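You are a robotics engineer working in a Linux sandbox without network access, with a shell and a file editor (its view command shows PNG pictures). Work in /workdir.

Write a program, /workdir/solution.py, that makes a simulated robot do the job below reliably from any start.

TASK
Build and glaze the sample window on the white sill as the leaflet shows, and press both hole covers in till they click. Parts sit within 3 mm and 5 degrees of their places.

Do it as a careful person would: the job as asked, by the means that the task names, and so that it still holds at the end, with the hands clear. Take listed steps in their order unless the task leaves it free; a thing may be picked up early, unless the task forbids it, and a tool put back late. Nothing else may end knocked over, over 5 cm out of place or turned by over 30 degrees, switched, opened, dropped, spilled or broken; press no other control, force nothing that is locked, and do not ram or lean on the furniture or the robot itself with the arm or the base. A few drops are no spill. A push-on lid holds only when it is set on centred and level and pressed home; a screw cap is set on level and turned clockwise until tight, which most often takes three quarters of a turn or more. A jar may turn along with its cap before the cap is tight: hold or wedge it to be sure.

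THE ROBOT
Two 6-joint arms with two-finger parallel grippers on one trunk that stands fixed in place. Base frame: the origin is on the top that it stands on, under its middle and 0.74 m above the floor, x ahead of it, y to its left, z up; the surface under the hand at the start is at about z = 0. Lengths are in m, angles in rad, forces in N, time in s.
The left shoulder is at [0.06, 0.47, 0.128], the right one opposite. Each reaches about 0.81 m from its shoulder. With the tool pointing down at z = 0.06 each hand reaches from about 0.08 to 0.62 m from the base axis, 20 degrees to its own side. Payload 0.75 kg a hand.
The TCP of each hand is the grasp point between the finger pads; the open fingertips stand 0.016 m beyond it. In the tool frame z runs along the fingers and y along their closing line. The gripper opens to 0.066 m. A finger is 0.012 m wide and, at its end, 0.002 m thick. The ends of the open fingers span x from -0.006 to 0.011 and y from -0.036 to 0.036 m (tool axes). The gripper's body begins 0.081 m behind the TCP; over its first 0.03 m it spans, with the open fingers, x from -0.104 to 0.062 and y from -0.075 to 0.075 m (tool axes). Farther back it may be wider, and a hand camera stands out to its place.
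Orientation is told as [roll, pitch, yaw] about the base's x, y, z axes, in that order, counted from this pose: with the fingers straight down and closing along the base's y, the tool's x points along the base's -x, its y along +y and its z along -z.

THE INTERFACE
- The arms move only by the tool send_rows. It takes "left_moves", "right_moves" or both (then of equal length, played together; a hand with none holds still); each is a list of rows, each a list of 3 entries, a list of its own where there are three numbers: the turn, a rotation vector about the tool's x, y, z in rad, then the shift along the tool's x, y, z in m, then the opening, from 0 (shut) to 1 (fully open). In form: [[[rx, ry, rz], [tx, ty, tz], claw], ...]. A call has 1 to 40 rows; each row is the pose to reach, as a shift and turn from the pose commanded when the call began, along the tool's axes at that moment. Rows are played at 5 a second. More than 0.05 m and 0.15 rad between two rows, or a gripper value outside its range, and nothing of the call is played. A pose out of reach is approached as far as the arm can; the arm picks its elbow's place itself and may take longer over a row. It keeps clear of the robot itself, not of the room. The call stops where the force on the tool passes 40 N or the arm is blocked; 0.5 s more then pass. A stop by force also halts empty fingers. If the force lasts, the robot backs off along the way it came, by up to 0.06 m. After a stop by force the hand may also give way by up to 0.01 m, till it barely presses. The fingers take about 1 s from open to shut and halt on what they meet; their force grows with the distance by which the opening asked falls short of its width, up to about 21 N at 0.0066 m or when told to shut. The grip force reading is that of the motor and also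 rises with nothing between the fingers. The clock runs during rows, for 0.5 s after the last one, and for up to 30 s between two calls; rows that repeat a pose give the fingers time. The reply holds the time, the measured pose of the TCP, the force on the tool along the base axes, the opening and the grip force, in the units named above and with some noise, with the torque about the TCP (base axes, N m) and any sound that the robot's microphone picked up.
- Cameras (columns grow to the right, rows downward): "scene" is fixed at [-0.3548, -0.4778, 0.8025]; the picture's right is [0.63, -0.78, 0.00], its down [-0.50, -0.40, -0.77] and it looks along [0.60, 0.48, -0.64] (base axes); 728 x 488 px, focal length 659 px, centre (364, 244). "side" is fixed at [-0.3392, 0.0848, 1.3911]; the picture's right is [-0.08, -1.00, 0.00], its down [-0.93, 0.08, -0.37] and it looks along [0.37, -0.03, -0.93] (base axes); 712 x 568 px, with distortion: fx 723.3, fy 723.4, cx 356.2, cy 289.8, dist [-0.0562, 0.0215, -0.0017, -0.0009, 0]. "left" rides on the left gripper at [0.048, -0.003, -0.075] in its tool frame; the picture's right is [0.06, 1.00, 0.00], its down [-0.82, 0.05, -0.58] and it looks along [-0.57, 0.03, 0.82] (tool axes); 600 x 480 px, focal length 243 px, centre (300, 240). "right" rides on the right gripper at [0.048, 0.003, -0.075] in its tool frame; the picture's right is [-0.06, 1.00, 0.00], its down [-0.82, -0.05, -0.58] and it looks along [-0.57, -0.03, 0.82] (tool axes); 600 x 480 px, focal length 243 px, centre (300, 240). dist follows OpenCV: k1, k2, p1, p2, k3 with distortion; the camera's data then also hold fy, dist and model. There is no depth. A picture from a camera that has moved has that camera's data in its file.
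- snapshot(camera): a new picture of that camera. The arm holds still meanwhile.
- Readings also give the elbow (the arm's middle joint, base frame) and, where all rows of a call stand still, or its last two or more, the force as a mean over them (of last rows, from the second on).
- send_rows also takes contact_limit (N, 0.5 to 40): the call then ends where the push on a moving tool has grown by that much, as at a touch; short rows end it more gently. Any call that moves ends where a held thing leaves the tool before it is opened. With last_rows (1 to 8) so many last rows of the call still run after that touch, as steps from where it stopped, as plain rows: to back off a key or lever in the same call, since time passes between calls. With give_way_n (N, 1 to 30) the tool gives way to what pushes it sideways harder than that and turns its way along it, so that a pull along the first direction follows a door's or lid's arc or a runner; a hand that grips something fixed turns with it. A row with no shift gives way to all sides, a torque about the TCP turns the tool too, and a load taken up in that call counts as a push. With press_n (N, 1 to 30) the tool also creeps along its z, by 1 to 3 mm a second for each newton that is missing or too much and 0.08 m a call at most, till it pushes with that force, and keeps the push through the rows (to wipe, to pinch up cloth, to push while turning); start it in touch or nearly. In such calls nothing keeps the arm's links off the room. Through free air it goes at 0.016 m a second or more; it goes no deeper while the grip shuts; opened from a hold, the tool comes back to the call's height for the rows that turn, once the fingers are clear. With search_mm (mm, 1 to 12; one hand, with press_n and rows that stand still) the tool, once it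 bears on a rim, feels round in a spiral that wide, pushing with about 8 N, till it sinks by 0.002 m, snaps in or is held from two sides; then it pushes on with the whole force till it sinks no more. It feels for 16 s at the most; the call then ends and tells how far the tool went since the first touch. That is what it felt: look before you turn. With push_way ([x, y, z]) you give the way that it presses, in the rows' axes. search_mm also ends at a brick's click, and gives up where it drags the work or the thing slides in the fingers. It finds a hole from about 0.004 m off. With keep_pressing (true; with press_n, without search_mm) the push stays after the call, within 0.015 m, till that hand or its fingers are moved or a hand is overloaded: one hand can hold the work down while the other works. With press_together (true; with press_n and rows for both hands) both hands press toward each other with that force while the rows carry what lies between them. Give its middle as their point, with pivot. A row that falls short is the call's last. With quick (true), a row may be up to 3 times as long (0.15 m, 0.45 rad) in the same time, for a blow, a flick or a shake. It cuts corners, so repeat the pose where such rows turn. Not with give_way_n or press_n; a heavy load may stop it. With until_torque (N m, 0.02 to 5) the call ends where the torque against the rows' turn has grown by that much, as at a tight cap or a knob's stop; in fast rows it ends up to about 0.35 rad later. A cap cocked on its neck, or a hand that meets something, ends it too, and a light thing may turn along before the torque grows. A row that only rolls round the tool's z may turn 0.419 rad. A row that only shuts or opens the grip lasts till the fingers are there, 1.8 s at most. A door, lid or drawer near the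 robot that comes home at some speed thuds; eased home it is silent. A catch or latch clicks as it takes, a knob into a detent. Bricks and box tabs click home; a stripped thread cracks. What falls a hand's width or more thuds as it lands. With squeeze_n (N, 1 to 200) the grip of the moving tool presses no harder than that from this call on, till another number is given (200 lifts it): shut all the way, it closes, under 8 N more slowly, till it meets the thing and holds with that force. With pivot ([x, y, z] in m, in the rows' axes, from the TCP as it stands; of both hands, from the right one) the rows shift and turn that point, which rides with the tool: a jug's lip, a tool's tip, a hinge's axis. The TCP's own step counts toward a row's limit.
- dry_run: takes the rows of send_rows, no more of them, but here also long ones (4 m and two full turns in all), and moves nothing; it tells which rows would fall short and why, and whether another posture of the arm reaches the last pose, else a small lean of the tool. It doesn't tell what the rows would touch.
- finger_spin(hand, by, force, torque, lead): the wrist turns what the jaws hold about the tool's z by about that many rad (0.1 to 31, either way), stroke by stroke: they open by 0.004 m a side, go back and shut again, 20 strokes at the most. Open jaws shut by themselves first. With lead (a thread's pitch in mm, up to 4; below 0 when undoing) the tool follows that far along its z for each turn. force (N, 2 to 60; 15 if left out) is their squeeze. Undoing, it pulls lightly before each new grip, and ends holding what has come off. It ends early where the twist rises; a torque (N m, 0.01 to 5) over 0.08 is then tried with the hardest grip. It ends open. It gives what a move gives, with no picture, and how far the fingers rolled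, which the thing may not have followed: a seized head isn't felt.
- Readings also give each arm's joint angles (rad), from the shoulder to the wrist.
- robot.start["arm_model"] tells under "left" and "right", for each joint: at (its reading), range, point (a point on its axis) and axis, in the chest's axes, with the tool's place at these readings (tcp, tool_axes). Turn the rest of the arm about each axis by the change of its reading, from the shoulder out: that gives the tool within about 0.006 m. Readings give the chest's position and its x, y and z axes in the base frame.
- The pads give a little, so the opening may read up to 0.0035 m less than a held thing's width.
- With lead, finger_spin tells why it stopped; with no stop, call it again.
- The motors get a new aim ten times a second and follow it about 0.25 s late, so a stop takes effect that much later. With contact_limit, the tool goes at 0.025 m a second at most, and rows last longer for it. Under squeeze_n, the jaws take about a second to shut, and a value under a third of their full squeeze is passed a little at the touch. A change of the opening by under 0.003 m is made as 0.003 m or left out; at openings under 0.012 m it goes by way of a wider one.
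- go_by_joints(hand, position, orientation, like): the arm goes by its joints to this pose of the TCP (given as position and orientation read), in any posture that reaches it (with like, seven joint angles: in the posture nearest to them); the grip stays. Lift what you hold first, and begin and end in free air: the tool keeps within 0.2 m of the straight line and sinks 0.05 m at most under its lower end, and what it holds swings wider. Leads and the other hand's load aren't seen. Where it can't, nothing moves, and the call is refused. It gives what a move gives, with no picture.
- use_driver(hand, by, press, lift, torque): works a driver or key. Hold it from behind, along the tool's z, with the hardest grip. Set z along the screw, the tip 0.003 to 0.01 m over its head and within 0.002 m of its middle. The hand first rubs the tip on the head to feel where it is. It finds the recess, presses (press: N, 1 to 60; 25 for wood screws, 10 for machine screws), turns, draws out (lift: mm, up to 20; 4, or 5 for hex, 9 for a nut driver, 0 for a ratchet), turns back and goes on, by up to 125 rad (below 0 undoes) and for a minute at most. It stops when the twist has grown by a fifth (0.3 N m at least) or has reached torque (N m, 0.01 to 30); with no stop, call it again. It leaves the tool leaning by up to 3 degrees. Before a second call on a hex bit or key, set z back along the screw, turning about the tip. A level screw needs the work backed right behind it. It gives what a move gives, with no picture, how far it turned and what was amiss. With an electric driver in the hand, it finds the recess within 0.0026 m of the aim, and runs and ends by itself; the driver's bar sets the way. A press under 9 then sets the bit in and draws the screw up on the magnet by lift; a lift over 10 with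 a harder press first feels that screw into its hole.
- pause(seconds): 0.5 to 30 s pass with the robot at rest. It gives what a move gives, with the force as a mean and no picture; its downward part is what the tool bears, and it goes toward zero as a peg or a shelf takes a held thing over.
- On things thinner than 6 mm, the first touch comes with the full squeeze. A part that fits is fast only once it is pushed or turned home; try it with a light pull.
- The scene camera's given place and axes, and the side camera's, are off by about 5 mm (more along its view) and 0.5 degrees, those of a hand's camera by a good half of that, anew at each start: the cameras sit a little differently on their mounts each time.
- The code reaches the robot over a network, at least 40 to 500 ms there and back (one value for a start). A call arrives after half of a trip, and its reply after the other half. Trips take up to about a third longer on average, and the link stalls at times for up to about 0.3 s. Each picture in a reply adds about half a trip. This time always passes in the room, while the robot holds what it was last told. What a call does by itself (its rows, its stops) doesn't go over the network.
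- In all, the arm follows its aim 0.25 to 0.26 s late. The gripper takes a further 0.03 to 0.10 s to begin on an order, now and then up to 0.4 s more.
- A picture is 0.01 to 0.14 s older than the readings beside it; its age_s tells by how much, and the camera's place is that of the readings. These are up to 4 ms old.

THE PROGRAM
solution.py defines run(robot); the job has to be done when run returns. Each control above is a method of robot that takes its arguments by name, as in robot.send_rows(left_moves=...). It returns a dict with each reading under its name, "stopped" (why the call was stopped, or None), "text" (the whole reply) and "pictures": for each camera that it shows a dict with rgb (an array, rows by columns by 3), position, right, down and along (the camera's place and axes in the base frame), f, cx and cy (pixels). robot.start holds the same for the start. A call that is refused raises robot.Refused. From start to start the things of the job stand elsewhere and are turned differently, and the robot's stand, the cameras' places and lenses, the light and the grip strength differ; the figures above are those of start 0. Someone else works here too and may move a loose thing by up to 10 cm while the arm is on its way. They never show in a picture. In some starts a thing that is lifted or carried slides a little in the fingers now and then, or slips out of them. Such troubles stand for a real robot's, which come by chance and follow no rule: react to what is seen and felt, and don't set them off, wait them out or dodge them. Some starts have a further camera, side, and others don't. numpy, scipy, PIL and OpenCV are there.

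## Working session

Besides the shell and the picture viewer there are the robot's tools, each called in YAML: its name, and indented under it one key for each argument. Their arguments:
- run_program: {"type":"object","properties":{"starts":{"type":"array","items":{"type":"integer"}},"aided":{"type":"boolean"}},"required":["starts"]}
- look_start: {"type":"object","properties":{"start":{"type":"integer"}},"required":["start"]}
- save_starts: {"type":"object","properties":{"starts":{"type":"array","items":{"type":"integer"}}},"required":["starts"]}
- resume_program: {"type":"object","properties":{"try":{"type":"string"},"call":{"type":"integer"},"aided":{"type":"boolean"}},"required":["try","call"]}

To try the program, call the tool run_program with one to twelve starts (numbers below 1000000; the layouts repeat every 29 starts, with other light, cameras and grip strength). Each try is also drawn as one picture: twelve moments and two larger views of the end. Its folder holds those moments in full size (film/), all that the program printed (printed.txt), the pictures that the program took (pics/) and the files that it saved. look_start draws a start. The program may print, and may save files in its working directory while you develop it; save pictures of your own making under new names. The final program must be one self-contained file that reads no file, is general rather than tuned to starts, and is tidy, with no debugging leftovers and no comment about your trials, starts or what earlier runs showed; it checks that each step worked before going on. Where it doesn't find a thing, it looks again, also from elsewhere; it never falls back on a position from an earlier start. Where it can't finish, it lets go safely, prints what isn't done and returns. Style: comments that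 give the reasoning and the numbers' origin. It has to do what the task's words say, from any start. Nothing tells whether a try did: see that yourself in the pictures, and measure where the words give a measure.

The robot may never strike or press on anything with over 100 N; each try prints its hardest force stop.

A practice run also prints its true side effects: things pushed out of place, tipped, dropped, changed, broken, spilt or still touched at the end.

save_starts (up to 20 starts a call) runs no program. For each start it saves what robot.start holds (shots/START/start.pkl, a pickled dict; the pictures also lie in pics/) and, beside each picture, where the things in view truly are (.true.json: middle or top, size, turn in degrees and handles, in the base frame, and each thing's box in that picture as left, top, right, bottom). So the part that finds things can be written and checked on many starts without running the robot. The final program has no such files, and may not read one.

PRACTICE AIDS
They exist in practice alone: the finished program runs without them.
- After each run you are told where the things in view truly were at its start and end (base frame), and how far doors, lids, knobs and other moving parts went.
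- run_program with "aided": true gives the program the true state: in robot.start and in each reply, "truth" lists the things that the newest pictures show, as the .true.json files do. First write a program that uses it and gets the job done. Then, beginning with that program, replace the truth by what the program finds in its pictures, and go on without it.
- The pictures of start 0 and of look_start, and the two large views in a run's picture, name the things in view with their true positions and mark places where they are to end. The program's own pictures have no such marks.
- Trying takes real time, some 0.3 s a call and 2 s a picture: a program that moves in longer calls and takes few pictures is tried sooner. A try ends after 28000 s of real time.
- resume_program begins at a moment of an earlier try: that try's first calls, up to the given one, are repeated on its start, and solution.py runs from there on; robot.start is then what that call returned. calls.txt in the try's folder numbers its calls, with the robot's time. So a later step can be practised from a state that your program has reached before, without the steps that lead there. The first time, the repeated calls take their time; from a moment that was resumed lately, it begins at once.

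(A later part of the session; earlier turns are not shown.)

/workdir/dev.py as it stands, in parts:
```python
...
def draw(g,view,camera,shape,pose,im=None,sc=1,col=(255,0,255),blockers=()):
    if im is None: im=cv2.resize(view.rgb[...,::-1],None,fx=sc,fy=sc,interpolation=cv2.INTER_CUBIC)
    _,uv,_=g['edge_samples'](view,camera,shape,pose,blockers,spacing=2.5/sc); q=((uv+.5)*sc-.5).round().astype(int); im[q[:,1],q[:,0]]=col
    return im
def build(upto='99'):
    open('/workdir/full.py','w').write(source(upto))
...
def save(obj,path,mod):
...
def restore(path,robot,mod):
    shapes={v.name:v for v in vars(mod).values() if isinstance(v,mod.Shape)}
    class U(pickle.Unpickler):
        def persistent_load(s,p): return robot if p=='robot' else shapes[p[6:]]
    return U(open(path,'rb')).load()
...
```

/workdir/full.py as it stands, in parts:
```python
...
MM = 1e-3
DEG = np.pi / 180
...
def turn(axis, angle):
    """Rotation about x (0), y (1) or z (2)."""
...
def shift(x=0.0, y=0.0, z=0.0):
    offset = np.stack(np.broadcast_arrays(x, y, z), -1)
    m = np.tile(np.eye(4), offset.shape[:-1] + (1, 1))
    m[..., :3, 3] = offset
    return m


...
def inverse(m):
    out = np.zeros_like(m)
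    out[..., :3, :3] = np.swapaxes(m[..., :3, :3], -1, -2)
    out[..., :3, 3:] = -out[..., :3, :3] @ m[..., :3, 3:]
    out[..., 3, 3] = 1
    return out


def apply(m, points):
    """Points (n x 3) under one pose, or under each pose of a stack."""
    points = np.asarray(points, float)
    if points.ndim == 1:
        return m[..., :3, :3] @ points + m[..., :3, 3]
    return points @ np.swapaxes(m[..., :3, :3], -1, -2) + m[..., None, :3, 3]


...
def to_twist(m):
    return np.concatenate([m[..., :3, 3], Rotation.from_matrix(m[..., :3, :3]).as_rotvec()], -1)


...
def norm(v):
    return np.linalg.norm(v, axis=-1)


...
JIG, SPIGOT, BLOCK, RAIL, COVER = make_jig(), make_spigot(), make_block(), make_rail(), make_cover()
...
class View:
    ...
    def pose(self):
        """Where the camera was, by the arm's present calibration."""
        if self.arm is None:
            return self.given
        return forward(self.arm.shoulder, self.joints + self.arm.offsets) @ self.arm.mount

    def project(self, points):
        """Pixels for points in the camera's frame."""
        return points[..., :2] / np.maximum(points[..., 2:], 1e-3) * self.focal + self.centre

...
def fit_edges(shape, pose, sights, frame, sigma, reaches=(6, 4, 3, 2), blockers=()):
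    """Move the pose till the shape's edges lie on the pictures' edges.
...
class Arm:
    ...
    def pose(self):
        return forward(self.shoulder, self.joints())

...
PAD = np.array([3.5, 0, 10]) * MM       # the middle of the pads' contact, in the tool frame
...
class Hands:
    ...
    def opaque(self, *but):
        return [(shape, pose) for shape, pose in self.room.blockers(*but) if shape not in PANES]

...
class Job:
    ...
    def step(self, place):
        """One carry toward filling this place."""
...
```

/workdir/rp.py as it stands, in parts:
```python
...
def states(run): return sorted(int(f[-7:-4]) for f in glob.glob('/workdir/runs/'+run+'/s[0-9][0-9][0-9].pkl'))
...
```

```bash
cd /workdir && awk '$1>=470 && $1<=612' runs/026_start9/spy.txt | sed -E 's/window ([0-9.]+)\/[0-9]+ /w\1/g' | cut -c1-230
```

```text
  470 grip 48.5 -> 48.5 moved [-0.0 -0.0 0.2] 
  471 l dz 45.0 miss [-0.3 -0.6 0.6] rot [-0.5 -0.1 0.1] Fz -7  
  472 seated w0.82[0.3 -0.0 0.7] mullio 0.80/206 [-0.2 0.2 0.8 -0.1 -0.0 -0.2] 
472 PLAN green pane left from [315. 417.  56.] tilt -0/-0 w 6 pad [0.0 0.0 62.0] cost 0.0 direct (0s, t=445)
  473 l to [318. 416. 133.]  
  474 _loose green  0.84/145 [-0.3 -0.9 -1.0 -0.0 0.0 -0.0] 
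  475 l dz -30.5 miss [-1.1 -0.3 0.5] rot [0.0 -0.1 0.1] Fz 4  
  476 l dz -14.5 miss [-0.5 -1.9 0.1] rot [-0.0 -0.2 -0.1] Fz 5  
  477 l dz -10.1 miss [-0.3 -1.0 0.2] rot [-0.0 0.1 -0.2] Fz 5  
  478 _loose green  0.92/268 [-0.0 -0.1 2.0 -0.1 -0.0 0.0] 
  480 grip 0.0 -> 5.6 moved [-0.9 1.0 -0.5] 
  481 l dz 35.0 miss [-2.9 1.4 -3.5] rot [0.2 0.6 -0.3] Fz -9  
  482 l to [286. 168. 244.]  
  483 r to [174.  99. 239.]  
  485 held w0.93[-0.2 -0.1 -1.9] w0.79[0.0 -0.6 -0.7] green  0.85/357 [-0.9 0.3 2.6 -0.2 -0.1 -0.1] slid [-0.9 2.6 -0.1] AT [0.6 3.9 131.1 0.3 0.1 0.1] TRUE [  0   3 127] t1
  486 l dz -16.8 miss [0.0 0.5 0.2] rot [0.0 -0.1 -0.0] Fz 3  
  488 held w0.90[0.2 0.0 -1.5] w0.80[-0.0 -0.5 -0.6] green  0.77/332 [0.2 0.5 0.9 -0.5 0.5 -0.0] slid [0.2 0.9 0.5] AT [-0.7 -0.3 113.0 -0.4 0.0 -0.1] TRUE [  0   0 110] t1
  489 l dz -6.8 miss [1.7 0.4 1.2] rot [0.2 -0.1 0.4] Fz 3  
  490 l dz -12.2 miss [0.5 -1.9 0.1] rot [-0.3 -0.0 -0.2] Fz 2  
  492 held w0.89[0.4 0.1 -0.9] w0.79[0.5 -0.5 -0.3] green  0.77/324 [-0.4 -0.0 2.6 0.1 -0.3 -0.0] slid [-0.4 -2.4 -0.3] AT [1.5 -1.4 97.2 -0.1 -0.7 -0.2] TRUE [ 1 -1 93] t1
  493 l dz -81.2 miss [1.6 -1.1 0.6] rot [-0.1 -0.1 -0.0] Fz 3  
  495 held w0.75[0.7 -0.2 0.1] w0.78[1.1 -0.8 -0.5] green  0.70/223 [1.1 0.6 1.1 -0.8 0.1 -0.1] slid [1.1 1.1 0.1] AT [-0.2 -2.2 14.6 -0.3 0.7 0.2] TRUE [ 2 -1 12] t0
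  496 l dz -16.6 miss [0.8 -1.5 4.2] rot [-0.3 -0.1 0.1] Fz 15  
  498 held w0.72[0.5 -0.2 0.1] w0.78[0.8 -1.1 -0.2] green  0.71/204 [1.6 -0.3 -1.6 -0.3 -1.3 -0.3] slid [1.6 -1.6 -1.3] AT [2.5 -1.9 3.8 0.9 -0.7 0.4] TRUE [ 2 -1  0] t0
  499 l dz -8.8 miss [2.3 -4.2 8.8] rot [-1.1 -1.0 0.1] Fz 9  
  501 held w0.74[1.0 -0.6 0.1] w0.78[0.6 -0.9 -0.1] green  0.68/196 [1.1 -0.2 -0.8 -0.2 -2.0 -0.5] slid [1.1 -0.8 -2.0] AT [1.9 -3.0 4.6 0.7 -1.1 0.1] TRUE [ 1 -1  0] t0
  502 l dz 116.8 miss [0.8 0.4 0.8] rot [0.0 -0.1 0.0] Fz -9  
  504 held w0.88[0.7 0.2 -2.0] w0.79[0.1 -0.7 0.3] green  0.72/303 [-0.9 0.4 7.2 -1.0 0.7 -0.1] slid [-1.1 2.2 0.7] AT [1.0 -2.6 121.9 0.3 -0.5 -0.4] TRUE [  2   0 118] t1
  505 l dz -7.6 miss [1.1 -2.0 0.2] rot [0.0 -0.2 -0.1] Fz 3  
  507 held w0.88[0.5 0.0 -1.8] w0.78[-0.0 -0.6 0.3] green  0.72/313 [-0.9 0.3 5.3 -0.8 1.2 -0.0] slid [-1.0 0.3 1.2] AT [1.0 -2.0 114.0 -1.1 -0.3 -0.1] TRUE [  2   1 110] t0
  508 l dz -7.7 miss [1.0 -0.5 -0.2] rot [-0.4 -0.2 -0.0] Fz 2  
  509 l dz -10.8 miss [0.9 -1.7 1.7] rot [-0.3 -0.3 -0.1] Fz 6  
  511 held w0.82[0.5 -0.2 -1.6] w0.78[-0.4 -0.7 0.5] green  0.80/325 [0.4 -0.0 -6.4 -0.1 -6.8 -0.3] slid [-0.9 3.5 -6.8] AT [1.3 6.6 93.6 6.4 -1.0 0.2] TRUE [ 1  1 93] t7
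  512 l dz -2.3 miss [1.1 -0.6 3.7] rot [-0.2 -0.6 -0.0] Fz 5  
  514 held w0.86[0.5 0.3 -0.9] w0.78[-0.2 -0.6 0.3] green  0.82/333 [-0.5 0.0 -1.0 -0.1 -5.1 -0.1] slid [-0.3 -1.0 -5.1] AT [0.5 5.3 95.5 5.1 -0.5 -0.2] TRUE [ 1  2 95] t5
  515 l dz 25.8 miss [-0.3 0.5 -0.5] rot [0.0 0.2 0.0] Fz -8  
  517 held w0.85[0.5 0.4 -0.9] w0.78[-0.3 -0.4 0.2] green  0.83/349 [-0.5 -0.4 0.4 0.5 -0.5 -0.0] slid [-0.6 0.3 -0.5] AT [1.2 6.9 120.5 5.7 -0.9 -0.1] TRUE [  0   2 120] t5
  518 l dz -6.2 miss [0.6 1.4 0.4] rot [0.3 -0.2 0.0] Fz 3  
  520 held w0.86[0.1 0.3 -0.4] w0.77[-0.2 -0.4 0.1] green  0.86/362 [0.4 0.2 -0.7 -0.1 0.2 0.2] slid [0.6 -0.6 0.2] AT [-0.5 2.5 114.9 -0.1 0.4 -0.4] TRUE [  0   3 114] t0
  521 l dz -8.7 miss [-0.2 -0.7 -1.3] rot [-0.1 -0.0 0.3] Fz 2  
  522 l dz -9.7 miss [-0.8 -1.9 3.6] rot [-0.4 -0.1 -0.1] Fz 6  
  524 held w0.86[0.4 0.2 -0.6] w0.77[-0.6 -0.4 0.5] green  0.80/324 [0.5 -0.3 0.6 0.3 -3.1 -0.2] slid [0.4 0.7 -3.1] AT [-0.3 2.9 98.5 2.5 -0.5 0.5] TRUE [-1  1 99] t2
  525 l dz -7.2 miss [0.1 -3.6 4.4] rot [-0.7 -0.3 0.1] Fz 6  
  527 held w0.84[0.1 0.3 -0.6] w0.76[-0.6 -0.4 0.4] green  0.82/326 [-0.0 0.2 -1.3 -0.1 -4.3 -0.1] slid [0.3 -1.2 -4.3] AT [-0.9 3.5 97.2 3.8 0.2 0.0] TRUE [ 0  1 96] t4
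  528 l dz 24.1 miss [-0.6 1.2 -1.9] rot [0.1 0.2 0.1] Fz -8  
  530 held w0.91[0.1 0.4 -0.4] w0.76[-0.6 -0.2 0.2] green  0.88/357 [-0.2 -0.2 0.6 0.6 -0.5 -0.0] slid [-0.4 0.5 -0.5] AT [-0.3 5.5 118.6 4.5 -0.2 0.1] TRUE [ -1   2 120] t4
  531 l dz -4.3 miss [0.0 -1.4 1.1] rot [-0.0 -0.4 -0.1] Fz 2  
  533 held w0.86[0.1 0.5 -0.3] w0.76[-0.4 -0.3 -0.2] green  0.87/366 [-0.3 -0.1 -0.2 0.5 0.2 -0.1] slid [-0.2 -0.2 0.2] AT [0.1 -3.2 115.4 -0.1 -0.2 -0.2] TRUE [ -1  -3 115] t1
  534 l dz -9.1 miss [-0.2 -0.5 1.4] rot [-0.3 -0.1 -0.3] Fz 3  
  535 l dz -12.4 miss [1.3 -1.1 3.5] rot [-0.2 -0.2 -0.1] Fz 7  
  537 held w0.86[0.1 0.2 -0.3] w0.76[-0.5 -0.3 -0.1] green  0.79/323 [0.0 -0.1 0.3 0.4 1.2 0.1] slid [-0.1 0.3 1.2] AT [1.4 -3.9 98.5 -1.4 -0.2 -0.3] TRUE [ 1 -2 99] t2
  538 l dz -7.2 miss [1.1 -1.0 3.7] rot [-0.7 0.0 0.4] Fz 4  
  540 held w0.87[-0.3 0.3 -0.5] w0.75[-0.5 -0.3 -0.2] green  0.81/331 [0.1 -0.2 -0.2 0.1 3.2 -0.1] slid [0.2 -0.2 3.2] AT [1.3 -6.6 95.7 -4.0 0.3 0.7] TRUE [ 1 -3 95] t5
  541 l dz 25.6 miss [0.1 -0.2 -0.9] rot [0.3 0.2 -0.0] Fz -7  
  543 held w0.84[-0.4 0.5 -0.8] w0.75[-0.1 -0.3 -0.4] green  0.84/343 [-0.6 0.2 -0.2 0.0 1.1 0.1] slid [-0.5 -0.4 1.1] AT [1.1 -7.8 120.9 -4.7 0.6 0.4] TRUE [  1  -3 121] t5
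  544 l dz -6.6 miss [1.5 1.1 -0.3] rot [-0.1 -0.0 0.1] Fz -8  
  546 held w0.91[-0.2 0.2 -0.8] w0.76[-0.2 -0.2 -0.3] green  0.89/368 [0.2 -0.3 0.4 0.5 -0.5 -0.2] slid [0.1 0.4 -0.5] AT [2.4 5.1 113.7 0.2 -0.5 0.4] TRUE [  1   5 113] t0
  547 l dz -7.4 miss [0.7 -0.7 1.7] rot [-0.0 -0.0 -0.0] Fz 3  
  548 l dz -12.7 miss [-0.6 -2.0 2.5] rot [-0.3 0.1 0.1] Fz 5  
  550 held w0.85[-0.1 0.4 -0.7] w0.76[-0.4 -0.3 -0.2] green  0.84/339 [0.5 0.2 -0.4 0.1 -3.3 0.0] slid [0.6 -0.3 -3.3] AT [-1.7 4.6 98.2 3.0 0.6 0.1] TRUE [-1  3 97] t3
  551 l dz -6.9 miss [-1.3 -2.8 6.1] rot [-0.6 -0.5 -0.0] Fz 6  
  553 held w0.85[0.1 0.3 -0.6] w0.76[-0.3 -0.3 -0.3] green  0.84/326 [0.1 0.2 -0.1 -0.3 -4.0 -0.0] slid [0.2 -0.1 -4.0] AT [-1.6 5.2 97.5 3.3 -0.3 -0.1] TRUE [-2  3 97] t3
  554 l dz 23.8 miss [1.2 0.4 1.3] rot [0.1 0.1 0.2] Fz -9  
  556 held w0.90[-0.1 0.3 -0.7] w0.77[-0.4 -0.3 -0.3] green  0.83/332 [-0.7 -0.3 0.5 0.3 -0.4 -0.3] slid [-0.8 0.3 -0.4] AT [0.9 6.7 122.2 4.0 -0.7 0.2] TRUE [ -1   4 122] t4
  557 l dz -7.8 miss [-0.5 -0.3 -0.1] rot [0.1 -0.0 0.0] Fz 2  
  559 held w0.87[-0.2 0.3 -0.6] w0.76[-0.1 -0.2 -0.5] green  0.88/368 [0.3 -0.0 -0.3 0.2 0.1 -0.0] slid [0.4 -0.2 0.1] AT [-0.5 -4.4 114.5 -0.1 0.1 -0.2] TRUE [ -1  -4 114] t0
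  560 l dz -8.2 miss [-0.6 -0.7 -0.0] rot [-0.2 -0.1 -0.1] Fz 4  
  561 l dz -11.0 miss [-0.1 -1.5 1.2] rot [-0.7 -0.2 0.0] Fz 6  
  563 held w0.86[0.1 0.4 -0.7] w0.77[-0.3 -0.4 -0.3] green  0.82/330 [-0.3 -0.1 0.5 0.2 2.9 0.3] slid [-0.4 0.3 2.9] AT [-0.2 -8.1 96.3 -3.5 -0.2 -0.2] TRUE [-1 -5 96] t4
  564 l dz -5.0 miss [-0.8 -0.5 2.5] rot [-0.8 -0.3 0.1] Fz -4  
  566 held w0.86[0.1 0.5 -0.6] w0.77[-0.4 -0.4 -0.2] green  0.82/335 [0.2 -0.1 -0.4 -0.2 4.2 -0.1] slid [0.3 -0.3 4.2] AT [-0.8 -9.2 94.4 -5.0 -0.0 0.5] TRUE [-1 -4 94] t6
  567 l dz 26.9 miss [-1.7 2.0 -0.9] rot [0.2 -0.0 0.3] Fz -9  
  569 held w0.88[0.2 0.3 -0.7] w0.76[-0.2 -0.4 -0.4] green  0.86/357 [-0.0 -0.1 -0.1 0.3 0.3 0.1] slid [0.0 -0.1 0.3] AT [-2.2 -7.3 120.6 -5.1 -0.5 0.5] TRUE [ -3  -2 120] t5
569 TROUBLE the green pane does not go in
  570 l to [391. 171. 114.]  
  571 held green  0.86/193 [-0.0 -0.0 1.6 -0.0 -2.2 -0.0] slid [-0.4 1.5 -2.2]
  572 l dz -21.8 miss [3.0 1.4 0.5] rot [-0.2 -0.2 0.3] Fz 2  
  573 l dz -10.5 miss [-0.7 1.2 -1.7] rot [0.3 0.2 0.1] Fz -0  
  574 l dz -7.3 miss [0.4 0.1 2.9] rot [0.1 -0.1 0.1] Fz 6  
  576 grip 20.6 -> 20.6 moved [0.2 1.1 0.3] 
  577 l dz 42.6 miss [-0.2 2.1 1.6] rot [-0.2 -0.3 -0.1] Fz -4  
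  578 _loose green  0.89/154 [-0.0 -2.4 0.2 -0.0 0.0 0.0] 
578 PLAN green pane left from [390. 178.  49.] tilt 0/0 w 6 pad [0.0 0.0 62.0] cost 0.0 direct (0s, t=562)
  579 r to [ 348. -452.  291.]  
  580 l to [391. 171. 121.]  
  581 _loose green  0.75/137 [-0.3 1.1 0.5 -0.0 0.0 -0.2] 
  582 l dz -24.7 miss [-0.3 -0.0 2.0] rot [-0.3 -0.3 -0.2] Fz 4  
  583 l dz -16.0 miss [-0.8 0.6 1.4] rot [-0.0 0.0 0.1] Fz 5  
  584 l dz -11.4 miss [0.1 0.7 1.2] rot [0.1 0.0 0.1] Fz 4  
  585 _loose green  0.95/273 [-0.0 1.6 1.3 0.2 -0.0 0.2] 
  587 grip 0.0 -> 5.6 moved [-0.6 1.3 -0.0] 
  588 l dz 35.0 miss [-1.4 1.1 -3.9] rot [0.3 0.4 0.1] Fz -10  
  589 l to [289. 156. 244.]  
  591 r to [172. 101. 237.]  
  593 held w0.75[0.2 -0.4 -0.6] w0.82[0.8 0.1 -1.2] green  0.87/368 [-3.0 -0.5 0.5 0.5 0.0 -0.1] slid [-3.0 0.5 0.0] AT [2.0 -2.4 130.1 0.3 0.3 0.1] TRUE [  3  -2 128] t0
  594 l dz -15.7 miss [0.2 -1.0 0.3] rot [-0.1 -0.1 0.0] Fz 2  
  596 held w0.77[0.0 0.3 -0.7] w0.80[0.8 0.1 -1.3] green  0.88/362 [1.0 -0.3 0.5 0.3 -0.1 -0.1] slid [1.0 0.5 -0.1] AT [0.6 -0.7 114.2 0.0 -0.4 0.1] TRUE [  0   0 113] t1
  597 l dz -7.9 miss [-0.9 -1.0 1.2] rot [-0.2 0.0 -0.1] Fz 3  
  598 l dz -12.2 miss [-0.1 0.5 -1.7] rot [0.0 -0.0 0.1] Fz 2  
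  600 held w0.78[0.5 -0.2 -0.1] w0.81[0.5 -0.0 -1.0] green  0.89/373 [-0.4 0.0 0.2 -0.0 -0.1 0.1] slid [-0.4 0.2 -0.1] AT [-0.2 0.3 92.8 -0.2 -0.4 0.0] TRUE [ 0  1 92] t0
  601 l dz -76.8 miss [-0.4 0.4 -0.6] rot [-0.2 -0.2 -0.1] Fz 4  
  603 held w0.77[-0.2 -0.0 0.3] w0.82[-0.2 0.2 -0.6] green  0.74/227 [-0.0 0.0 -9.1 0.0 -0.4 0.1] slid [-0.1 0.9 -0.4] AT [-0.3 -0.4 14.1 -0.7 0.2 -0.1] TRUE [ 0  1 14] t0
  604 l dz -16.1 miss [-0.2 0.7 1.5] rot [-0.3 -0.1 0.2] Fz 7  
  606 held w0.78[-0.3 0.2 0.4] w0.82[-0.5 0.1 -0.3] green  0.68/194 [2.4 -0.0 0.1 0.1 -2.0 0.0] slid [0.0 -0.8 -0.2] AT [-0.3 0.3 0.2 -0.5 -0.0 -0.1] TRUE [0 2 0] t0
  608 grip 18.6 -> 18.6 moved [0.0 0.2 0.0] 
  609 l dz 45.0 miss [-0.7 1.6 -0.2] rot [-0.4 -0.2 0.3] Fz -7  
  611 seated w0.73[0.1 0.0 0.4] w0.73[-0.8 0.3 -0.3] green  0.74/177 [-0.4 0.0 0.7 -0.0 0.2 -0.2] 
611 PLAN blue pane left from [375. 416.  56.] tilt -15/-15 w 6 pad [0.0 0.0 62.0] cost 0.2 direct (0s, t=598)
```

```bash
cd /workdir && cat > h0.py <<'E'
# collect all see_held calls of a run by replaying it
import sys,os,pickle,glob,dev,numpy as np
import full, rp
from full import *
out=[]
def collect(run):
    st=rp.states(run)
    for n,nxt in zip(st,st[1:]+[None]):
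        robot,job=rp.go(run,n,stop=None if nxt is None else nxt+1)
        rec=[]; G={}
        oldS,oldH,oldL=Hands.sights,Hands.see_held,Hands.see_loose
        def sights(s,*a): G['s']=oldS(s,*a); return G['s']
        def see_loose(s,view,thing,slack):
            r=oldL(s,view,thing,slack); G['loose']=(view,view.pose,thing.pose.copy(),s.opaque(thing)); return r
        def see_held(s,arm,near=None,watched=False,headroom=1.0):
            t=arm.holding; d=dict(run=run,carry=n,shape=t.shape,before=t.in_hand.copy(),grasp=t.grasp,watched=watched,headroom=headroom,near=near,blockers=s.opaque(t),mount=arm.mount,loose=G.get('loose'))
            try: return oldH(s,arm,near,watched,headroom)
            finally:
                if 's' in G:
                    d['sights']=G.pop('s'); d['after']=t.in_hand.copy(); d['n']=robot.n; d['tool']=arm.pose()
                    T=[x for x in (robot.truth or []) if getattr(full,dev.NAMES.get(x['name'],'STAND')) is t.shape]
                    now=apply(arm.pose()@t.in_hand,t.shape.middle)
                    d['truth']=min(T,key=lambda x:norm(x['centre']-now)) if T else None
                    rec.append(d)
        Hands.sights,Hands.see_held,Hands.see_loose=sights,see_held,see_loose
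        place=next(p for p in job.places if not p.thing)
        try: job.step(place)
        except (dev.End,Trouble,Hopeless) as e:
            if 'diverged' in str(e): print(run,n,e)
        Hands.sights,Hands.see_held,Hands.see_loose=oldS,oldH,oldL
        out.extend(rec)
run=sys.argv[1]; collect(run)
class FakeArm: pass
for d in out:
    for v in [s[0] for s in d['sights']]+([d['loose'][0]] if d['loose'] else []):
        v.arm=None; v.blockers=[(types.SimpleNamespace(bulk=s.bulk),p) for s,p in v.blockers]
os.makedirs('/tmp/held',exist_ok=True); dev.save(out,'/tmp/held/%s.pkl'%run,full); print(run,len(out))
E
python -c "import dev; dev.build()"; time (ls runs | grep 026_ | xargs -P2 -n1 python h0.py); du -sh /tmp/held
```

```text
026_start11 76
026_start1 58
026_start12 40
026_start3 65
026_start4 65
026_start6 70
026_start7 8
026_start9 118
819M	/tmp/held
real	9m33.280s
user	4m13.428s
sys	3m23.170s
```

```bash
cd /workdir && cat > h1.py <<'E'
import sys,os,pickle,glob,dev,numpy as np
import full
from full import *
S=np.array([1e3]*3+[1/DEG]*3)
def data():
    for f in sorted(glob.glob('/tmp/held/*.pkl')):
        yield from dev.restore(f,None,full)
def frame_of(d,in_hand):
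    tool=d['sights'][0][1]@inverse(d['mount']); pads=tool@shift(*PAD)
    pads=pads@turn(1,np.arctan2(-pads[2,0],-pads[2,2]))
    return tool,pads
if __name__=='__main__':
    last=None
    for d in data():
        key=(d['run'],d['carry'])
        if key!=last:
            first=d['before']; last=key; tilt=np.sign(d['grasp'][2,0])*np.arccos(-(d['tool'])[2,2].clip(-1,1))/DEG
            print('\n%s %d %s tilt %.0f:'%(d['run'][9:],d['carry'],d['shape'].name[:7],tilt),end='')
        if d['shape'] in (SPIGOT,BLOCK,COVER):
            tool,pads=frame_of(d,first)
            f=fit_edges(d['shape'],tool@first,d['sights'],pads,[0.7*MM,.5*MM,MM,.007,.015,.01],(4,3,2),d['blockers'])
            t=to_twist(inverse(pads)@f.pose@inverse(tool@first)@pads)*S
            print(' %.2f/%.0f(%.1f %.1f %.1f)'%(f.support,f.found,t[0],t[2],t[4]),end='')
        for v,_ in d['sights']: vars(v).pop('tone',0)
E
export OMP_NUM_THREADS=1 OPENBLAS_NUM_THREADS=1; time python h1.py | grep '(' | cut -c1-190
```

```text
1 56 spigot tilt 8: 0.75/65(-0.4 -0.4 0.1)
1 74 spigot tilt -8: 0.76/57(-0.6 0.8 0.4) 0.75/55(-0.4 0.6 0.5) 0.78/47(-0.3 0.5 0.5) 0.78/43(-0.2 0.3 0.7)
1 97 spigot tilt -7: 0.86/67(-0.0 0.1 0.1) 0.86/67(0.0 0.1 0.1) 0.81/50(0.0 0.0 0.2) 0.78/47(0.1 -0.0 0.1) 0.74/41(-0.0 -0.1 0.2)
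1 122 spigot tilt -8: 0.86/68(-0.4 0.3 -0.0) 0.84/66(-0.2 0.1 0.1) 0.90/55(-0.2 0.1 0.0) 0.82/43(-0.2 -0.1 -0.1)
1 182 setting tilt -0: 0.80/91(-0.1 1.1 0.5) 0.79/80(0.3 0.5 1.1) 0.76/74(-0.3 1.2 0.4)
1 203 setting tilt 1: 0.76/104(-0.4 1.4 0.3) 0.71/97(-0.4 1.4 0.4) 0.70/84(-0.4 1.1 0.1)
1 223 setting tilt -15: 0.82/99(-0.8 1.3 0.2) 0.71/86(-0.1 0.6 0.5) 0.61/60(-0.3 0.7 0.6)
1 243 setting tilt 1: 0.86/99(-0.2 0.2 0.2) 0.86/98(-0.2 0.1 0.2) 0.86/84(-0.2 0.0 -0.2)
1 432 hole co tilt 15: 0.70/18(0.4 0.8 -0.0) 0.74/19(-0.0 1.4 -0.2) 0.84/22(0.0 1.4 -0.2)
11 56 spigot tilt 23: 0.82/65(0.1 0.4 -0.2) 0.83/64(0.1 0.3 -0.1) 0.83/55(0.1 0.3 -0.4) 0.81/52(0.1 0.3 -0.5) 0.82/65(0.1 0.2 -0.4)
11 77 spigot tilt 7: 0.53/45(-0.2 0.4 0.6) 0.17/14(-0.0 0.1 -0.2) 0.20/17(-0.0 0.1 -0.2) 0.19/12(0.1 -0.0 0.1) 0.18/11(0.0 0.0 -0.0)
11 110 spigot tilt -7: 0.88/67(-0.0 0.3 0.2) 0.85/65(-0.0 0.3 0.3) 0.83/53(0.1 0.2 0.3) 0.82/44(0.1 0.2 0.3)
11 170 spigot tilt 1: 0.78/58(-0.0 0.1 0.1) 0.80/59(-0.1 0.2 0.2) 0.80/45(-0.2 0.2 -0.1) 0.64/30(-0.1 0.1 -0.1)
11 192 setting tilt -13: 0.88/106(-0.2 0.3 0.0) 0.88/105(-0.2 0.3 0.0) 0.83/81(-0.4 0.5 -0.2)
11 213 setting tilt 15: 0.88/103(-0.6 -0.1 -0.1) 0.89/103(-0.6 -0.1 0.0) 0.87/102(-0.4 -0.8 -0.2) 0.87/102(-0.4 -0.9 -0.2) 0.91/105(-0.6 -0.1 -0.1) 0.89/103(-0.6 -0.1 -0.0) 0.93/95(-0.6 -0.2
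11 242 setting tilt -14: 0.87/111(0.3 0.1 0.1)
11 262 setting tilt -7: 0.89/90(-0.1 0.2 0.3) 0.84/85(0.2 -0.2 0.5) 0.77/67(-0.4 0.5 0.3)
11 283 setting tilt -29: 0.89/68(0.6 -0.1 0.3) 0.81/62(0.5 -0.1 -0.0) 0.93/51(0.1 0.1 -0.5)
11 505 hole co tilt -22: 0.80/27(-0.0 -0.5 -0.1) 0.70/24(-0.2 -0.4 -0.2) 0.98/25(-0.0 -0.5 -0.2)
11 535 hole co tilt 14: 0.86/22(-0.1 0.5 -0.1) 0.92/23(-0.3 0.9 -0.1) 0.90/22(-0.3 0.9 -0.1)
12 56 spigot tilt -22: 0.55/61(0.1 -0.4 -0.1) 0.63/70(0.1 -0.4 -0.1) 0.59/64(0.2 -0.4 0.3) 0.58/57(0.6 -0.6 1.0) 0.62/69(0.1 -0.5 0.3) 0.60/67(0.1 -0.5 0.4) 0.65/62(0.2 -0.6 0.4) 0.63/61(0.6
12 94 spigot tilt -18: 0.57/56(-1.3 0.4 -2.6) 0.41/41(-0.1 -0.0 0.4) 0.41/40(-1.0 0.2 -1.5) 0.52/52(0.0 -0.3 0.4) 0.17/17(-0.2 -0.1 0.1)
12 126 spigot tilt -1: 0.71/53(-0.1 0.6 0.4) 0.64/49(-0.0 0.2 0.5) 0.67/42(-0.2 0.5 0.2) 0.59/31(0.0 0.1 0.3)
12 149 spigot tilt 8: 0.61/53(0.2 -0.6 0.4) 0.65/56(0.2 -0.4 0.5) 0.60/42(-0.1 -0.1 -0.1) 0.65/42(-0.0 -0.4 -0.1) 0.61/39(-0.0 -0.3 -0.1)
12 181 setting tilt -0: 0.78/78(-0.4 0.5 0.2) 0.79/79(-0.1 0.1 0.7) 0.70/59(-0.5 0.6 0.2)
12 243 setting tilt 16: 0.77/90(-0.8 0.8 0.1) 0.69/81(-0.8 0.8 0.3) 0.77/80(-0.6 -0.1 0.1)
12 263 setting tilt 22: 0.85/108(0.2 -0.1 0.3)
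12 282 setting tilt -1: 0.79/84(-1.2 0.4 0.2) 0.73/75(-0.5 -0.3 1.1) 0.62/55(-1.0 0.2 0.8)
12 303 setting tilt -29: 0.59/46(0.4 0.1 0.3) 0.59/45(0.2 0.2 0.1) 0.66/38(-0.0 0.5 0.0)
3 56 spigot tilt -38: 0.84/82(-0.1 0.6 -0.0) 0.77/74(0.0 0.5 -0.0) 0.84/57(-0.2 0.6 0.0) 0.84/41(-0.0 0.5 0.6)
3 79 spigot tilt -15: 0.88/88(-0.1 0.1 0.0) 0.84/84(0.0 0.2 0.4) 0.75/52(0.0 0.0 -0.0) 0.65/38(0.1 -0.1 -0.0)
3 102 spigot tilt 0: 0.70/61(0.1 2.2 -0.0) 0.63/54(0.2 2.0 -0.1) 0.46/34(0.4 1.2 -0.5) 0.24/16(-0.3 0.3 -0.2) 0.27/18(0.5 0.7 -0.7)
3 126 setting tilt 6: 0.84/101(0.2 0.4 0.2) 0.83/100(0.2 0.3 0.3) 0.84/88(0.1 0.4 -0.1)
3 147 setting tilt 7: 0.89/105(-1.3 -0.1 0.0) 0.90/105(-1.2 -0.2 0.1) 0.87/89(-1.2 -0.5 -0.2)
3 195 setting tilt 0: 0.89/94(0.1 0.0 -0.1) 0.90/95(0.1 0.1 0.1) 0.88/88(-0.3 0.7 -0.4)
3 215 setting tilt 15: 0.89/126(0.2 -0.1 -0.1) 0.78/110(0.2 -0.0 -0.2) 0.86/109(0.2 0.1 -0.1)
3 435 hole co tilt 1: 0.88/22(-0.0 -0.4 -0.1)
3 454 hole co tilt 1: 0.95/24(0.1 1.1 0.1) 0.95/24(0.2 1.0 0.0) 0.92/23(0.2 1.0 0.1)
3 485 hole co tilt 0: 0.89/22(-0.5 -0.1 -0.1) 0.87/22(-0.4 -0.3 -0.1) 0.95/24(-0.5 -0.3 -0.1)
4 56 spigot tilt 36: 0.83/73(-0.1 0.1 -0.2) 0.76/67(-0.1 0.0 -0.2) 0.84/63(0.0 0.1 0.0) 0.84/61(-0.0 0.1 -0.0)
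4 80 spigot tilt -8: 0.86/72(-0.3 0.4 0.0) 0.84/71(-0.1 0.2 0.3) 0.78/51(-0.2 0.2 -0.1) 0.70/36(0.1 -0.1 -0.1)
4 103 spigot tilt 1: 0.80/59(-0.0 0.1 0.3) 0.69/52(-0.1 0.1 0.1) 0.66/38(-0.2 0.1 -0.1) 0.67/33(-0.2 0.1 -0.0)
4 126 setting tilt -30: 0.83/74(0.0 0.1 0.4) 0.92/82(0.1 -0.0 0.3) 0.97/64(0.1 -0.0 0.2) 0.88/59(0.3 -0.3 -0.5)
4 187 setting tilt 1: 0.84/93(-0.4 0.7 0.5) 0.81/90(-0.4 0.5 0.6) 0.83/79(-0.5 0.5 -0.1)
4 233 setting tilt 15: 0.85/98(-0.2 0.9 -0.1) 0.88/102(-0.1 0.8 0.2) 0.86/86(-0.1 0.3 -0.1)
4 259 setting tilt -8: 0.87/88(-0.2 0.0 0.1)
4 277 setting tilt 8: 0.76/82(-0.4 1.0 0.6) 0.75/82(-0.4 0.8 0.7) 0.69/65(-0.4 0.5 0.2)
4 468 hole co tilt -29: 0.75/24(-0.2 0.0 -0.0) 0.65/21(-0.2 0.0 0.1) 0.82/19(0.1 -0.3 -0.3) 0.77/20(0.1 -0.3 -0.4) 0.63/20(-0.2 -0.2 -0.1) 0.65/21(-0.2 -0.3 -0.1) 0.96/22(0.1 -0.3 -0.3)
4 506 hole co tilt 0: 0.96/24(-0.4 0.2 0.0) 0.86/21(-0.2 0.0 -0.1) 0.92/23(-0.1 -0.2 -0.1)
6 56 spigot tilt -1: 0.64/50(-0.4 -0.3 -0.3)
6 99 spigot tilt -2: 0.68/67(0.6 -0.0 0.5) 0.77/76(0.6 -0.1 0.5) 0.83/65(0.4 0.1 0.1) 0.80/58(0.4 0.2 -0.2)
6 122 spigot tilt -8: 0.81/67(-0.7 0.1 0.3) 0.75/61(-0.6 -0.1 0.2) 0.63/42(-0.6 -0.2 0.1) 0.62/40(-0.5 -0.3 0.1) 0.60/35(-0.4 -0.4 0.1)
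6 147 spigot tilt -1: 0.79/57(-0.4 1.0 0.3) 0.79/57(-0.1 0.6 0.5) 0.88/50(-0.3 0.6 -0.0) 0.84/41(-0.1 0.3 0.1)
6 169 setting tilt 7: 0.79/114(-0.3 1.0 0.4) 0.79/115(-0.2 0.6 0.5) 0.80/103(-0.2 0.3 0.1)
6 210 setting tilt 0: 0.74/90(-0.6 0.9 0.2) 0.70/85(-0.6 1.1 0.1) 0.65/68(-0.5 0.9 0.3)
6 230 setting tilt -16: 0.83/95(0.1 0.3 0.4) 0.75/88(0.4 0.0 0.6) 0.79/73(-0.1 0.4 -0.4)
6 251 setting tilt -7: 0.80/88(-1.1 0.7 -0.2)
6 269 setting tilt -8: 0.82/90(-0.5 -0.1 0.4) 0.79/87(-0.2 -0.5 0.7) 0.83/80(-0.7 0.0 0.1) 0.82/78(-0.7 0.0 0.1)
6 494 hole co tilt 23: 0.95/23(-0.2 0.8 0.1) 0.94/23(-0.1 0.7 0.1) 0.95/23(-0.1 1.2 0.1) 0.94/23(-0.1 1.1 0.1)
6 528 hole co tilt 0: 0.86/21(-0.2 0.2 -0.0) 0.90/23(-0.0 0.0 -0.1) 0.95/24(0.1 -0.2 -0.0)
7 67 spigot tilt 15: 0.87/69(-0.3 0.4 -0.0) 0.78/62(-0.0 0.4 0.6) 0.91/63(-0.2 0.2 0.1) 0.91/63(-0.2 0.1 -0.1)
7 96 spigot tilt 7: 0.78/72(0.1 0.6 0.4) 0.77/70(0.1 0.8 0.5) 0.75/57(0.0 0.7 0.4) 0.66/46(0.0 0.5 0.2)
9 56 spigot tilt 2: 0.85/63(-0.3 0.2 0.2) 0.78/58(-0.2 0.3 0.5) 0.44/35(0.7 0.3 1.0) 0.46/36(0.2 0.4 1.8) 0.44/32(-0.2 1.0 0.6)
9 81 spigot tilt -15: 0.86/99(-0.4 -0.1 0.1) 0.84/97(-0.2 -0.2 0.3) 0.75/74(-0.2 -0.3 0.1) 0.75/76(-0.0 -0.5 1.2) 0.85/99(-0.1 -0.3 1.5) 0.86/100(0.0 -0.5 1.4) 0.77/78(0.0 -0.5 1.8) 0.78/80(
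9 131 spigot tilt 22: 0.84/66(0.1 0.2 -0.3) 0.84/67(0.0 0.1 -0.4) 0.82/66(0.1 0.1 -0.3) 0.81/64(0.1 0.2 -0.3)
9 165 setting tilt 14: 0.85/123(-0.0 0.5 0.0) 0.82/117(-0.0 0.0 0.3) 0.83/106(-0.0 0.2 0.5)
9 186 setting tilt 8: 0.85/132(-0.2 0.5 0.1)
9 250 setting tilt 7: 0.79/113(-0.6 1.2 0.0) 0.78/111(-0.6 1.2 0.2) 0.82/102(-0.6 0.7 -0.2)
9 298 setting tilt -15: 0.78/88(-0.4 0.4 0.3) 0.81/92(-0.0 0.0 0.2) 0.42/40(-0.4 -0.7 -0.4) 0.30/28(0.3 -0.2 0.2) 0.26/29(-0.0 0.0 -0.1) 0.45/50(-0.7 -0.3 -0.6) 0.34/32(0.5 0.1 -0.7) 0.29/27
9 375 setting tilt -15: 0.88/100(-0.7 1.0 0.3) 0.81/94(-0.3 0.6 0.5) 0.63/58(-0.4 0.4 0.1)
9 695 hole co tilt -22: 0.72/22(0.3 0.1 -0.4) 0.80/25(0.3 0.1 -0.2) 0.82/21(0.4 0.0 -0.3) 0.84/22(0.6 -0.0 -0.4)
9 727 hole co tilt -0: 0.89/22(-0.2 -0.5 -0.1) 0.91/23(-0.1 -0.6 -0.1) 0.97/24(-0.2 -0.4 -0.0)
real	0m4.335s
user	0m3.555s
sys	0m0.620s
```

```bash
cd /workdir && cat > h2.py <<'E'
from h1 import *
want=[tuple(a.split(':')) for a in sys.argv[1:]]
rows={}
for d in data():
    key=(d['run'][9:],str(d['carry']))
    if key not in want: continue
    if key not in rows:
        first=d['before']; v,c,p,bl=d['loose']
        def crop(im,v,c,p):
            uv=(v.project(apply(inverse(c)@p,d['shape'].middle))*3).astype(int); im=cv2.copyMakeBorder(im,200,200,200,200,0); return im[uv[1]+200-170:uv[1]+200+170,uv[0]+200-190:uv[0]+200+190]
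        rows[key]=[crop(dev.draw(vars(full),v,c,d['shape'],p,sc=3),v,c,p)]
    if len(rows[key])<4:
        tool,pads=frame_of(d,first); v,c=d['sights'][0]
        f=fit_edges(d['shape'],tool@first,d['sights'],pads,[0.7*MM,.5*MM,MM,.007,.015,.01],(4,3,2),d['blockers'])
        rows[key].append(crop(dev.draw(vars(full),v,c,d['shape'],f.pose,sc=3),v,c,f.pose))
cv2.imwrite('v/a.png',np.vstack([np.hstack(r+[r[0]*0]*(4-len(r))) for r in rows.values()]))
E
python h2.py 12:303 12:94 11:77
```

```text
Traceback (most recent call last):
  File "/workdir/h2.py", line 8, in <module>
    first=d['before']; v,c,p,bl=d['loose']
                       ^^^^^^^^
TypeError: cannot unpack non-iterable NoneType object
```

View /workdir/v/a.png

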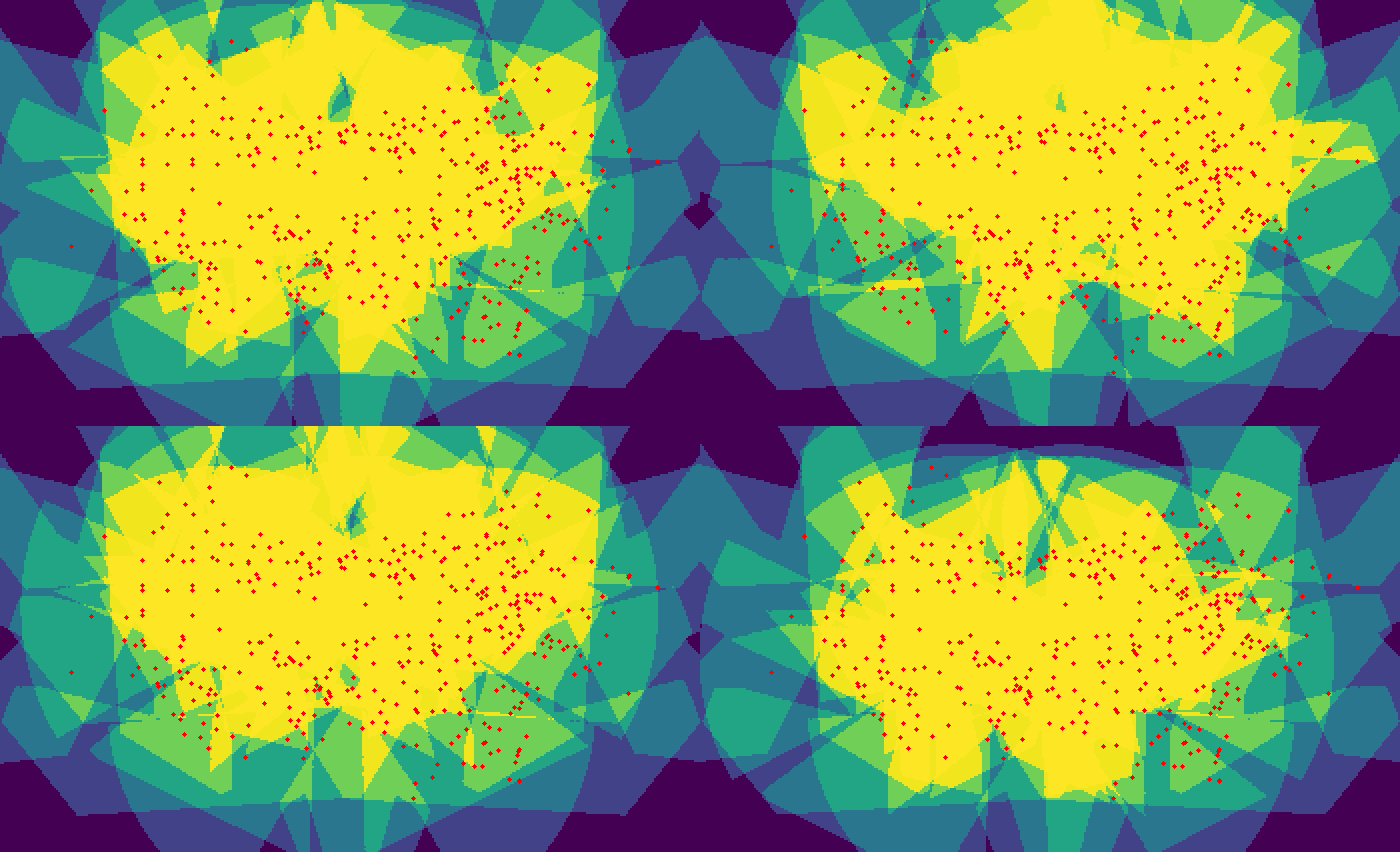

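```bash
cd /workdir && export OMP_NUM_THREADS=1 && python h2.py 12:303 12:56 11:283 1:432
```

```text
(no output)
```

View /workdir/v/a.png

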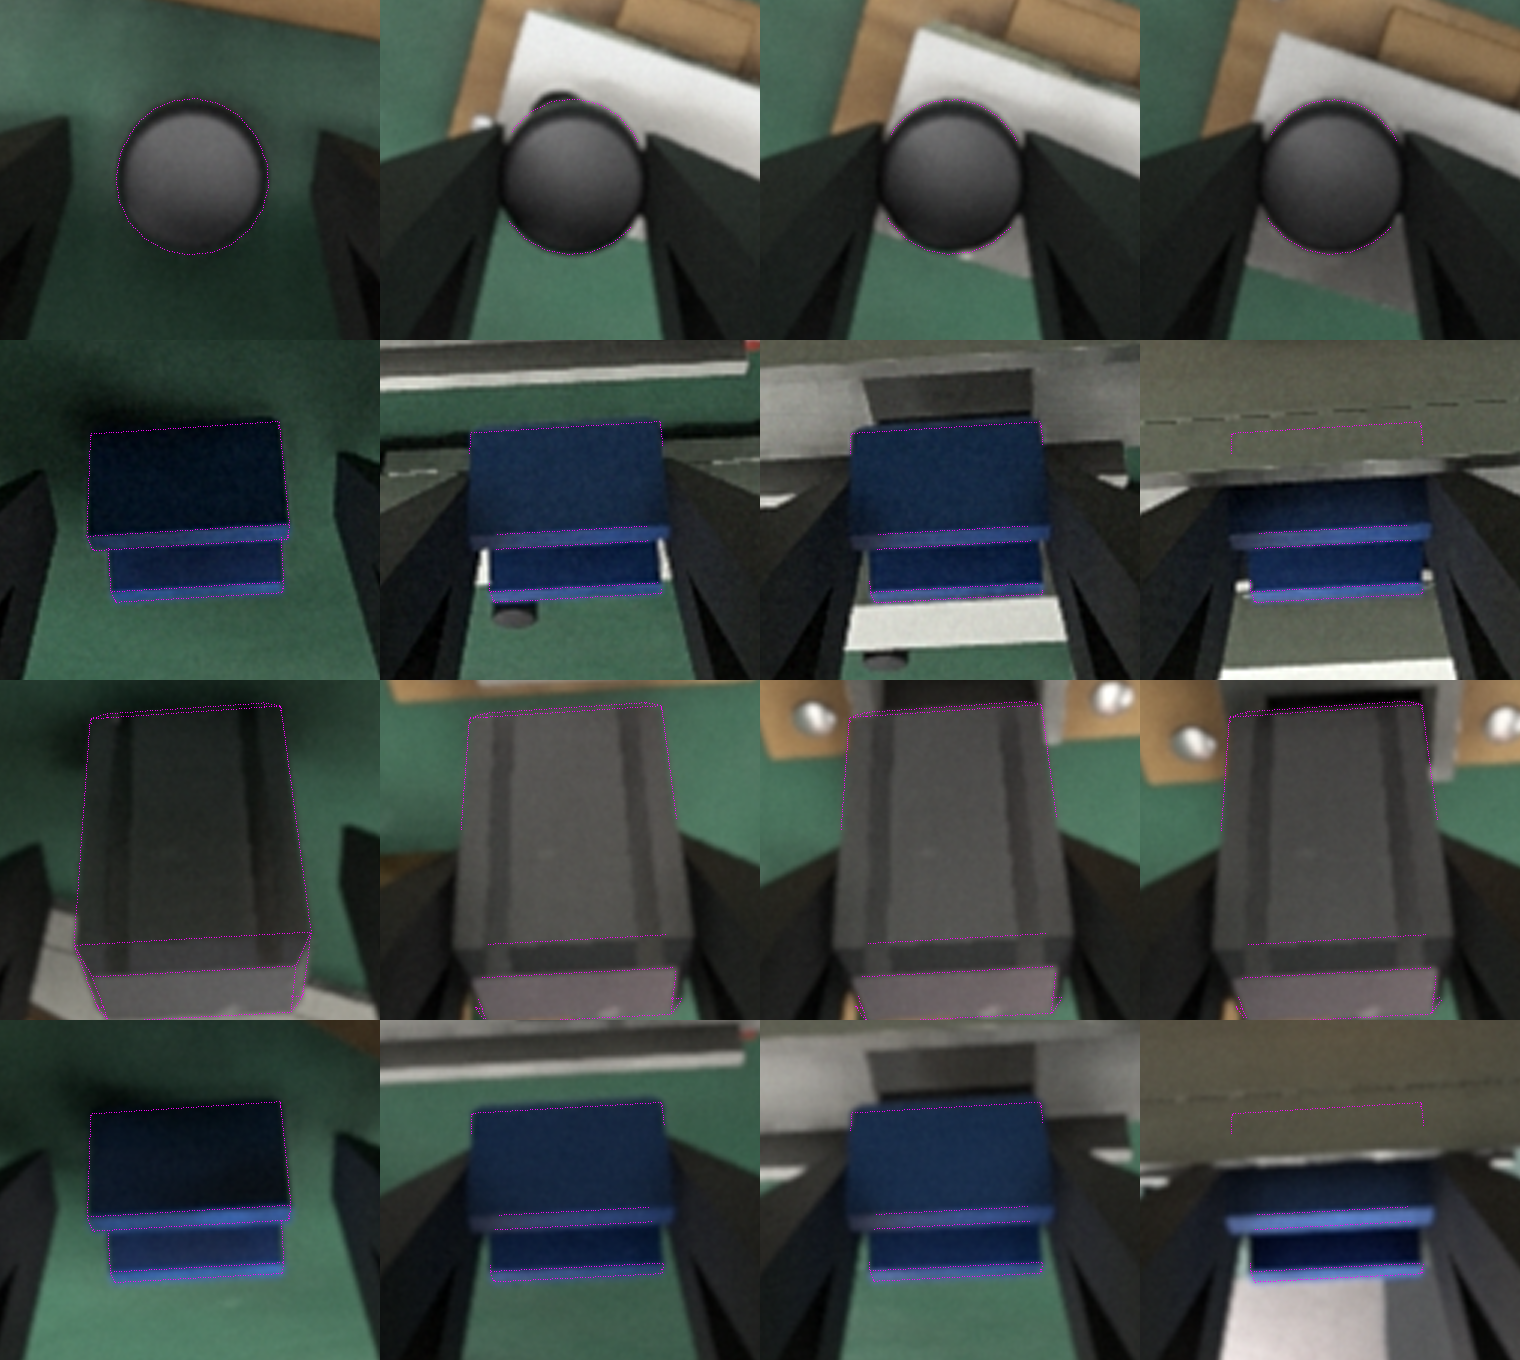

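```bash
cd /workdir && python -c "
import cv2,numpy as np,glob
d='runs/026_start9/'
a=[cv2.imread(d+'o%03d.jpg'%n) for n in (497,498)]
cv2.imwrite('v/a.png',np.hstack([a[0][100:900,200:1100],a[1][100:900,150:1100]]))"
```

```text
(no output)
```

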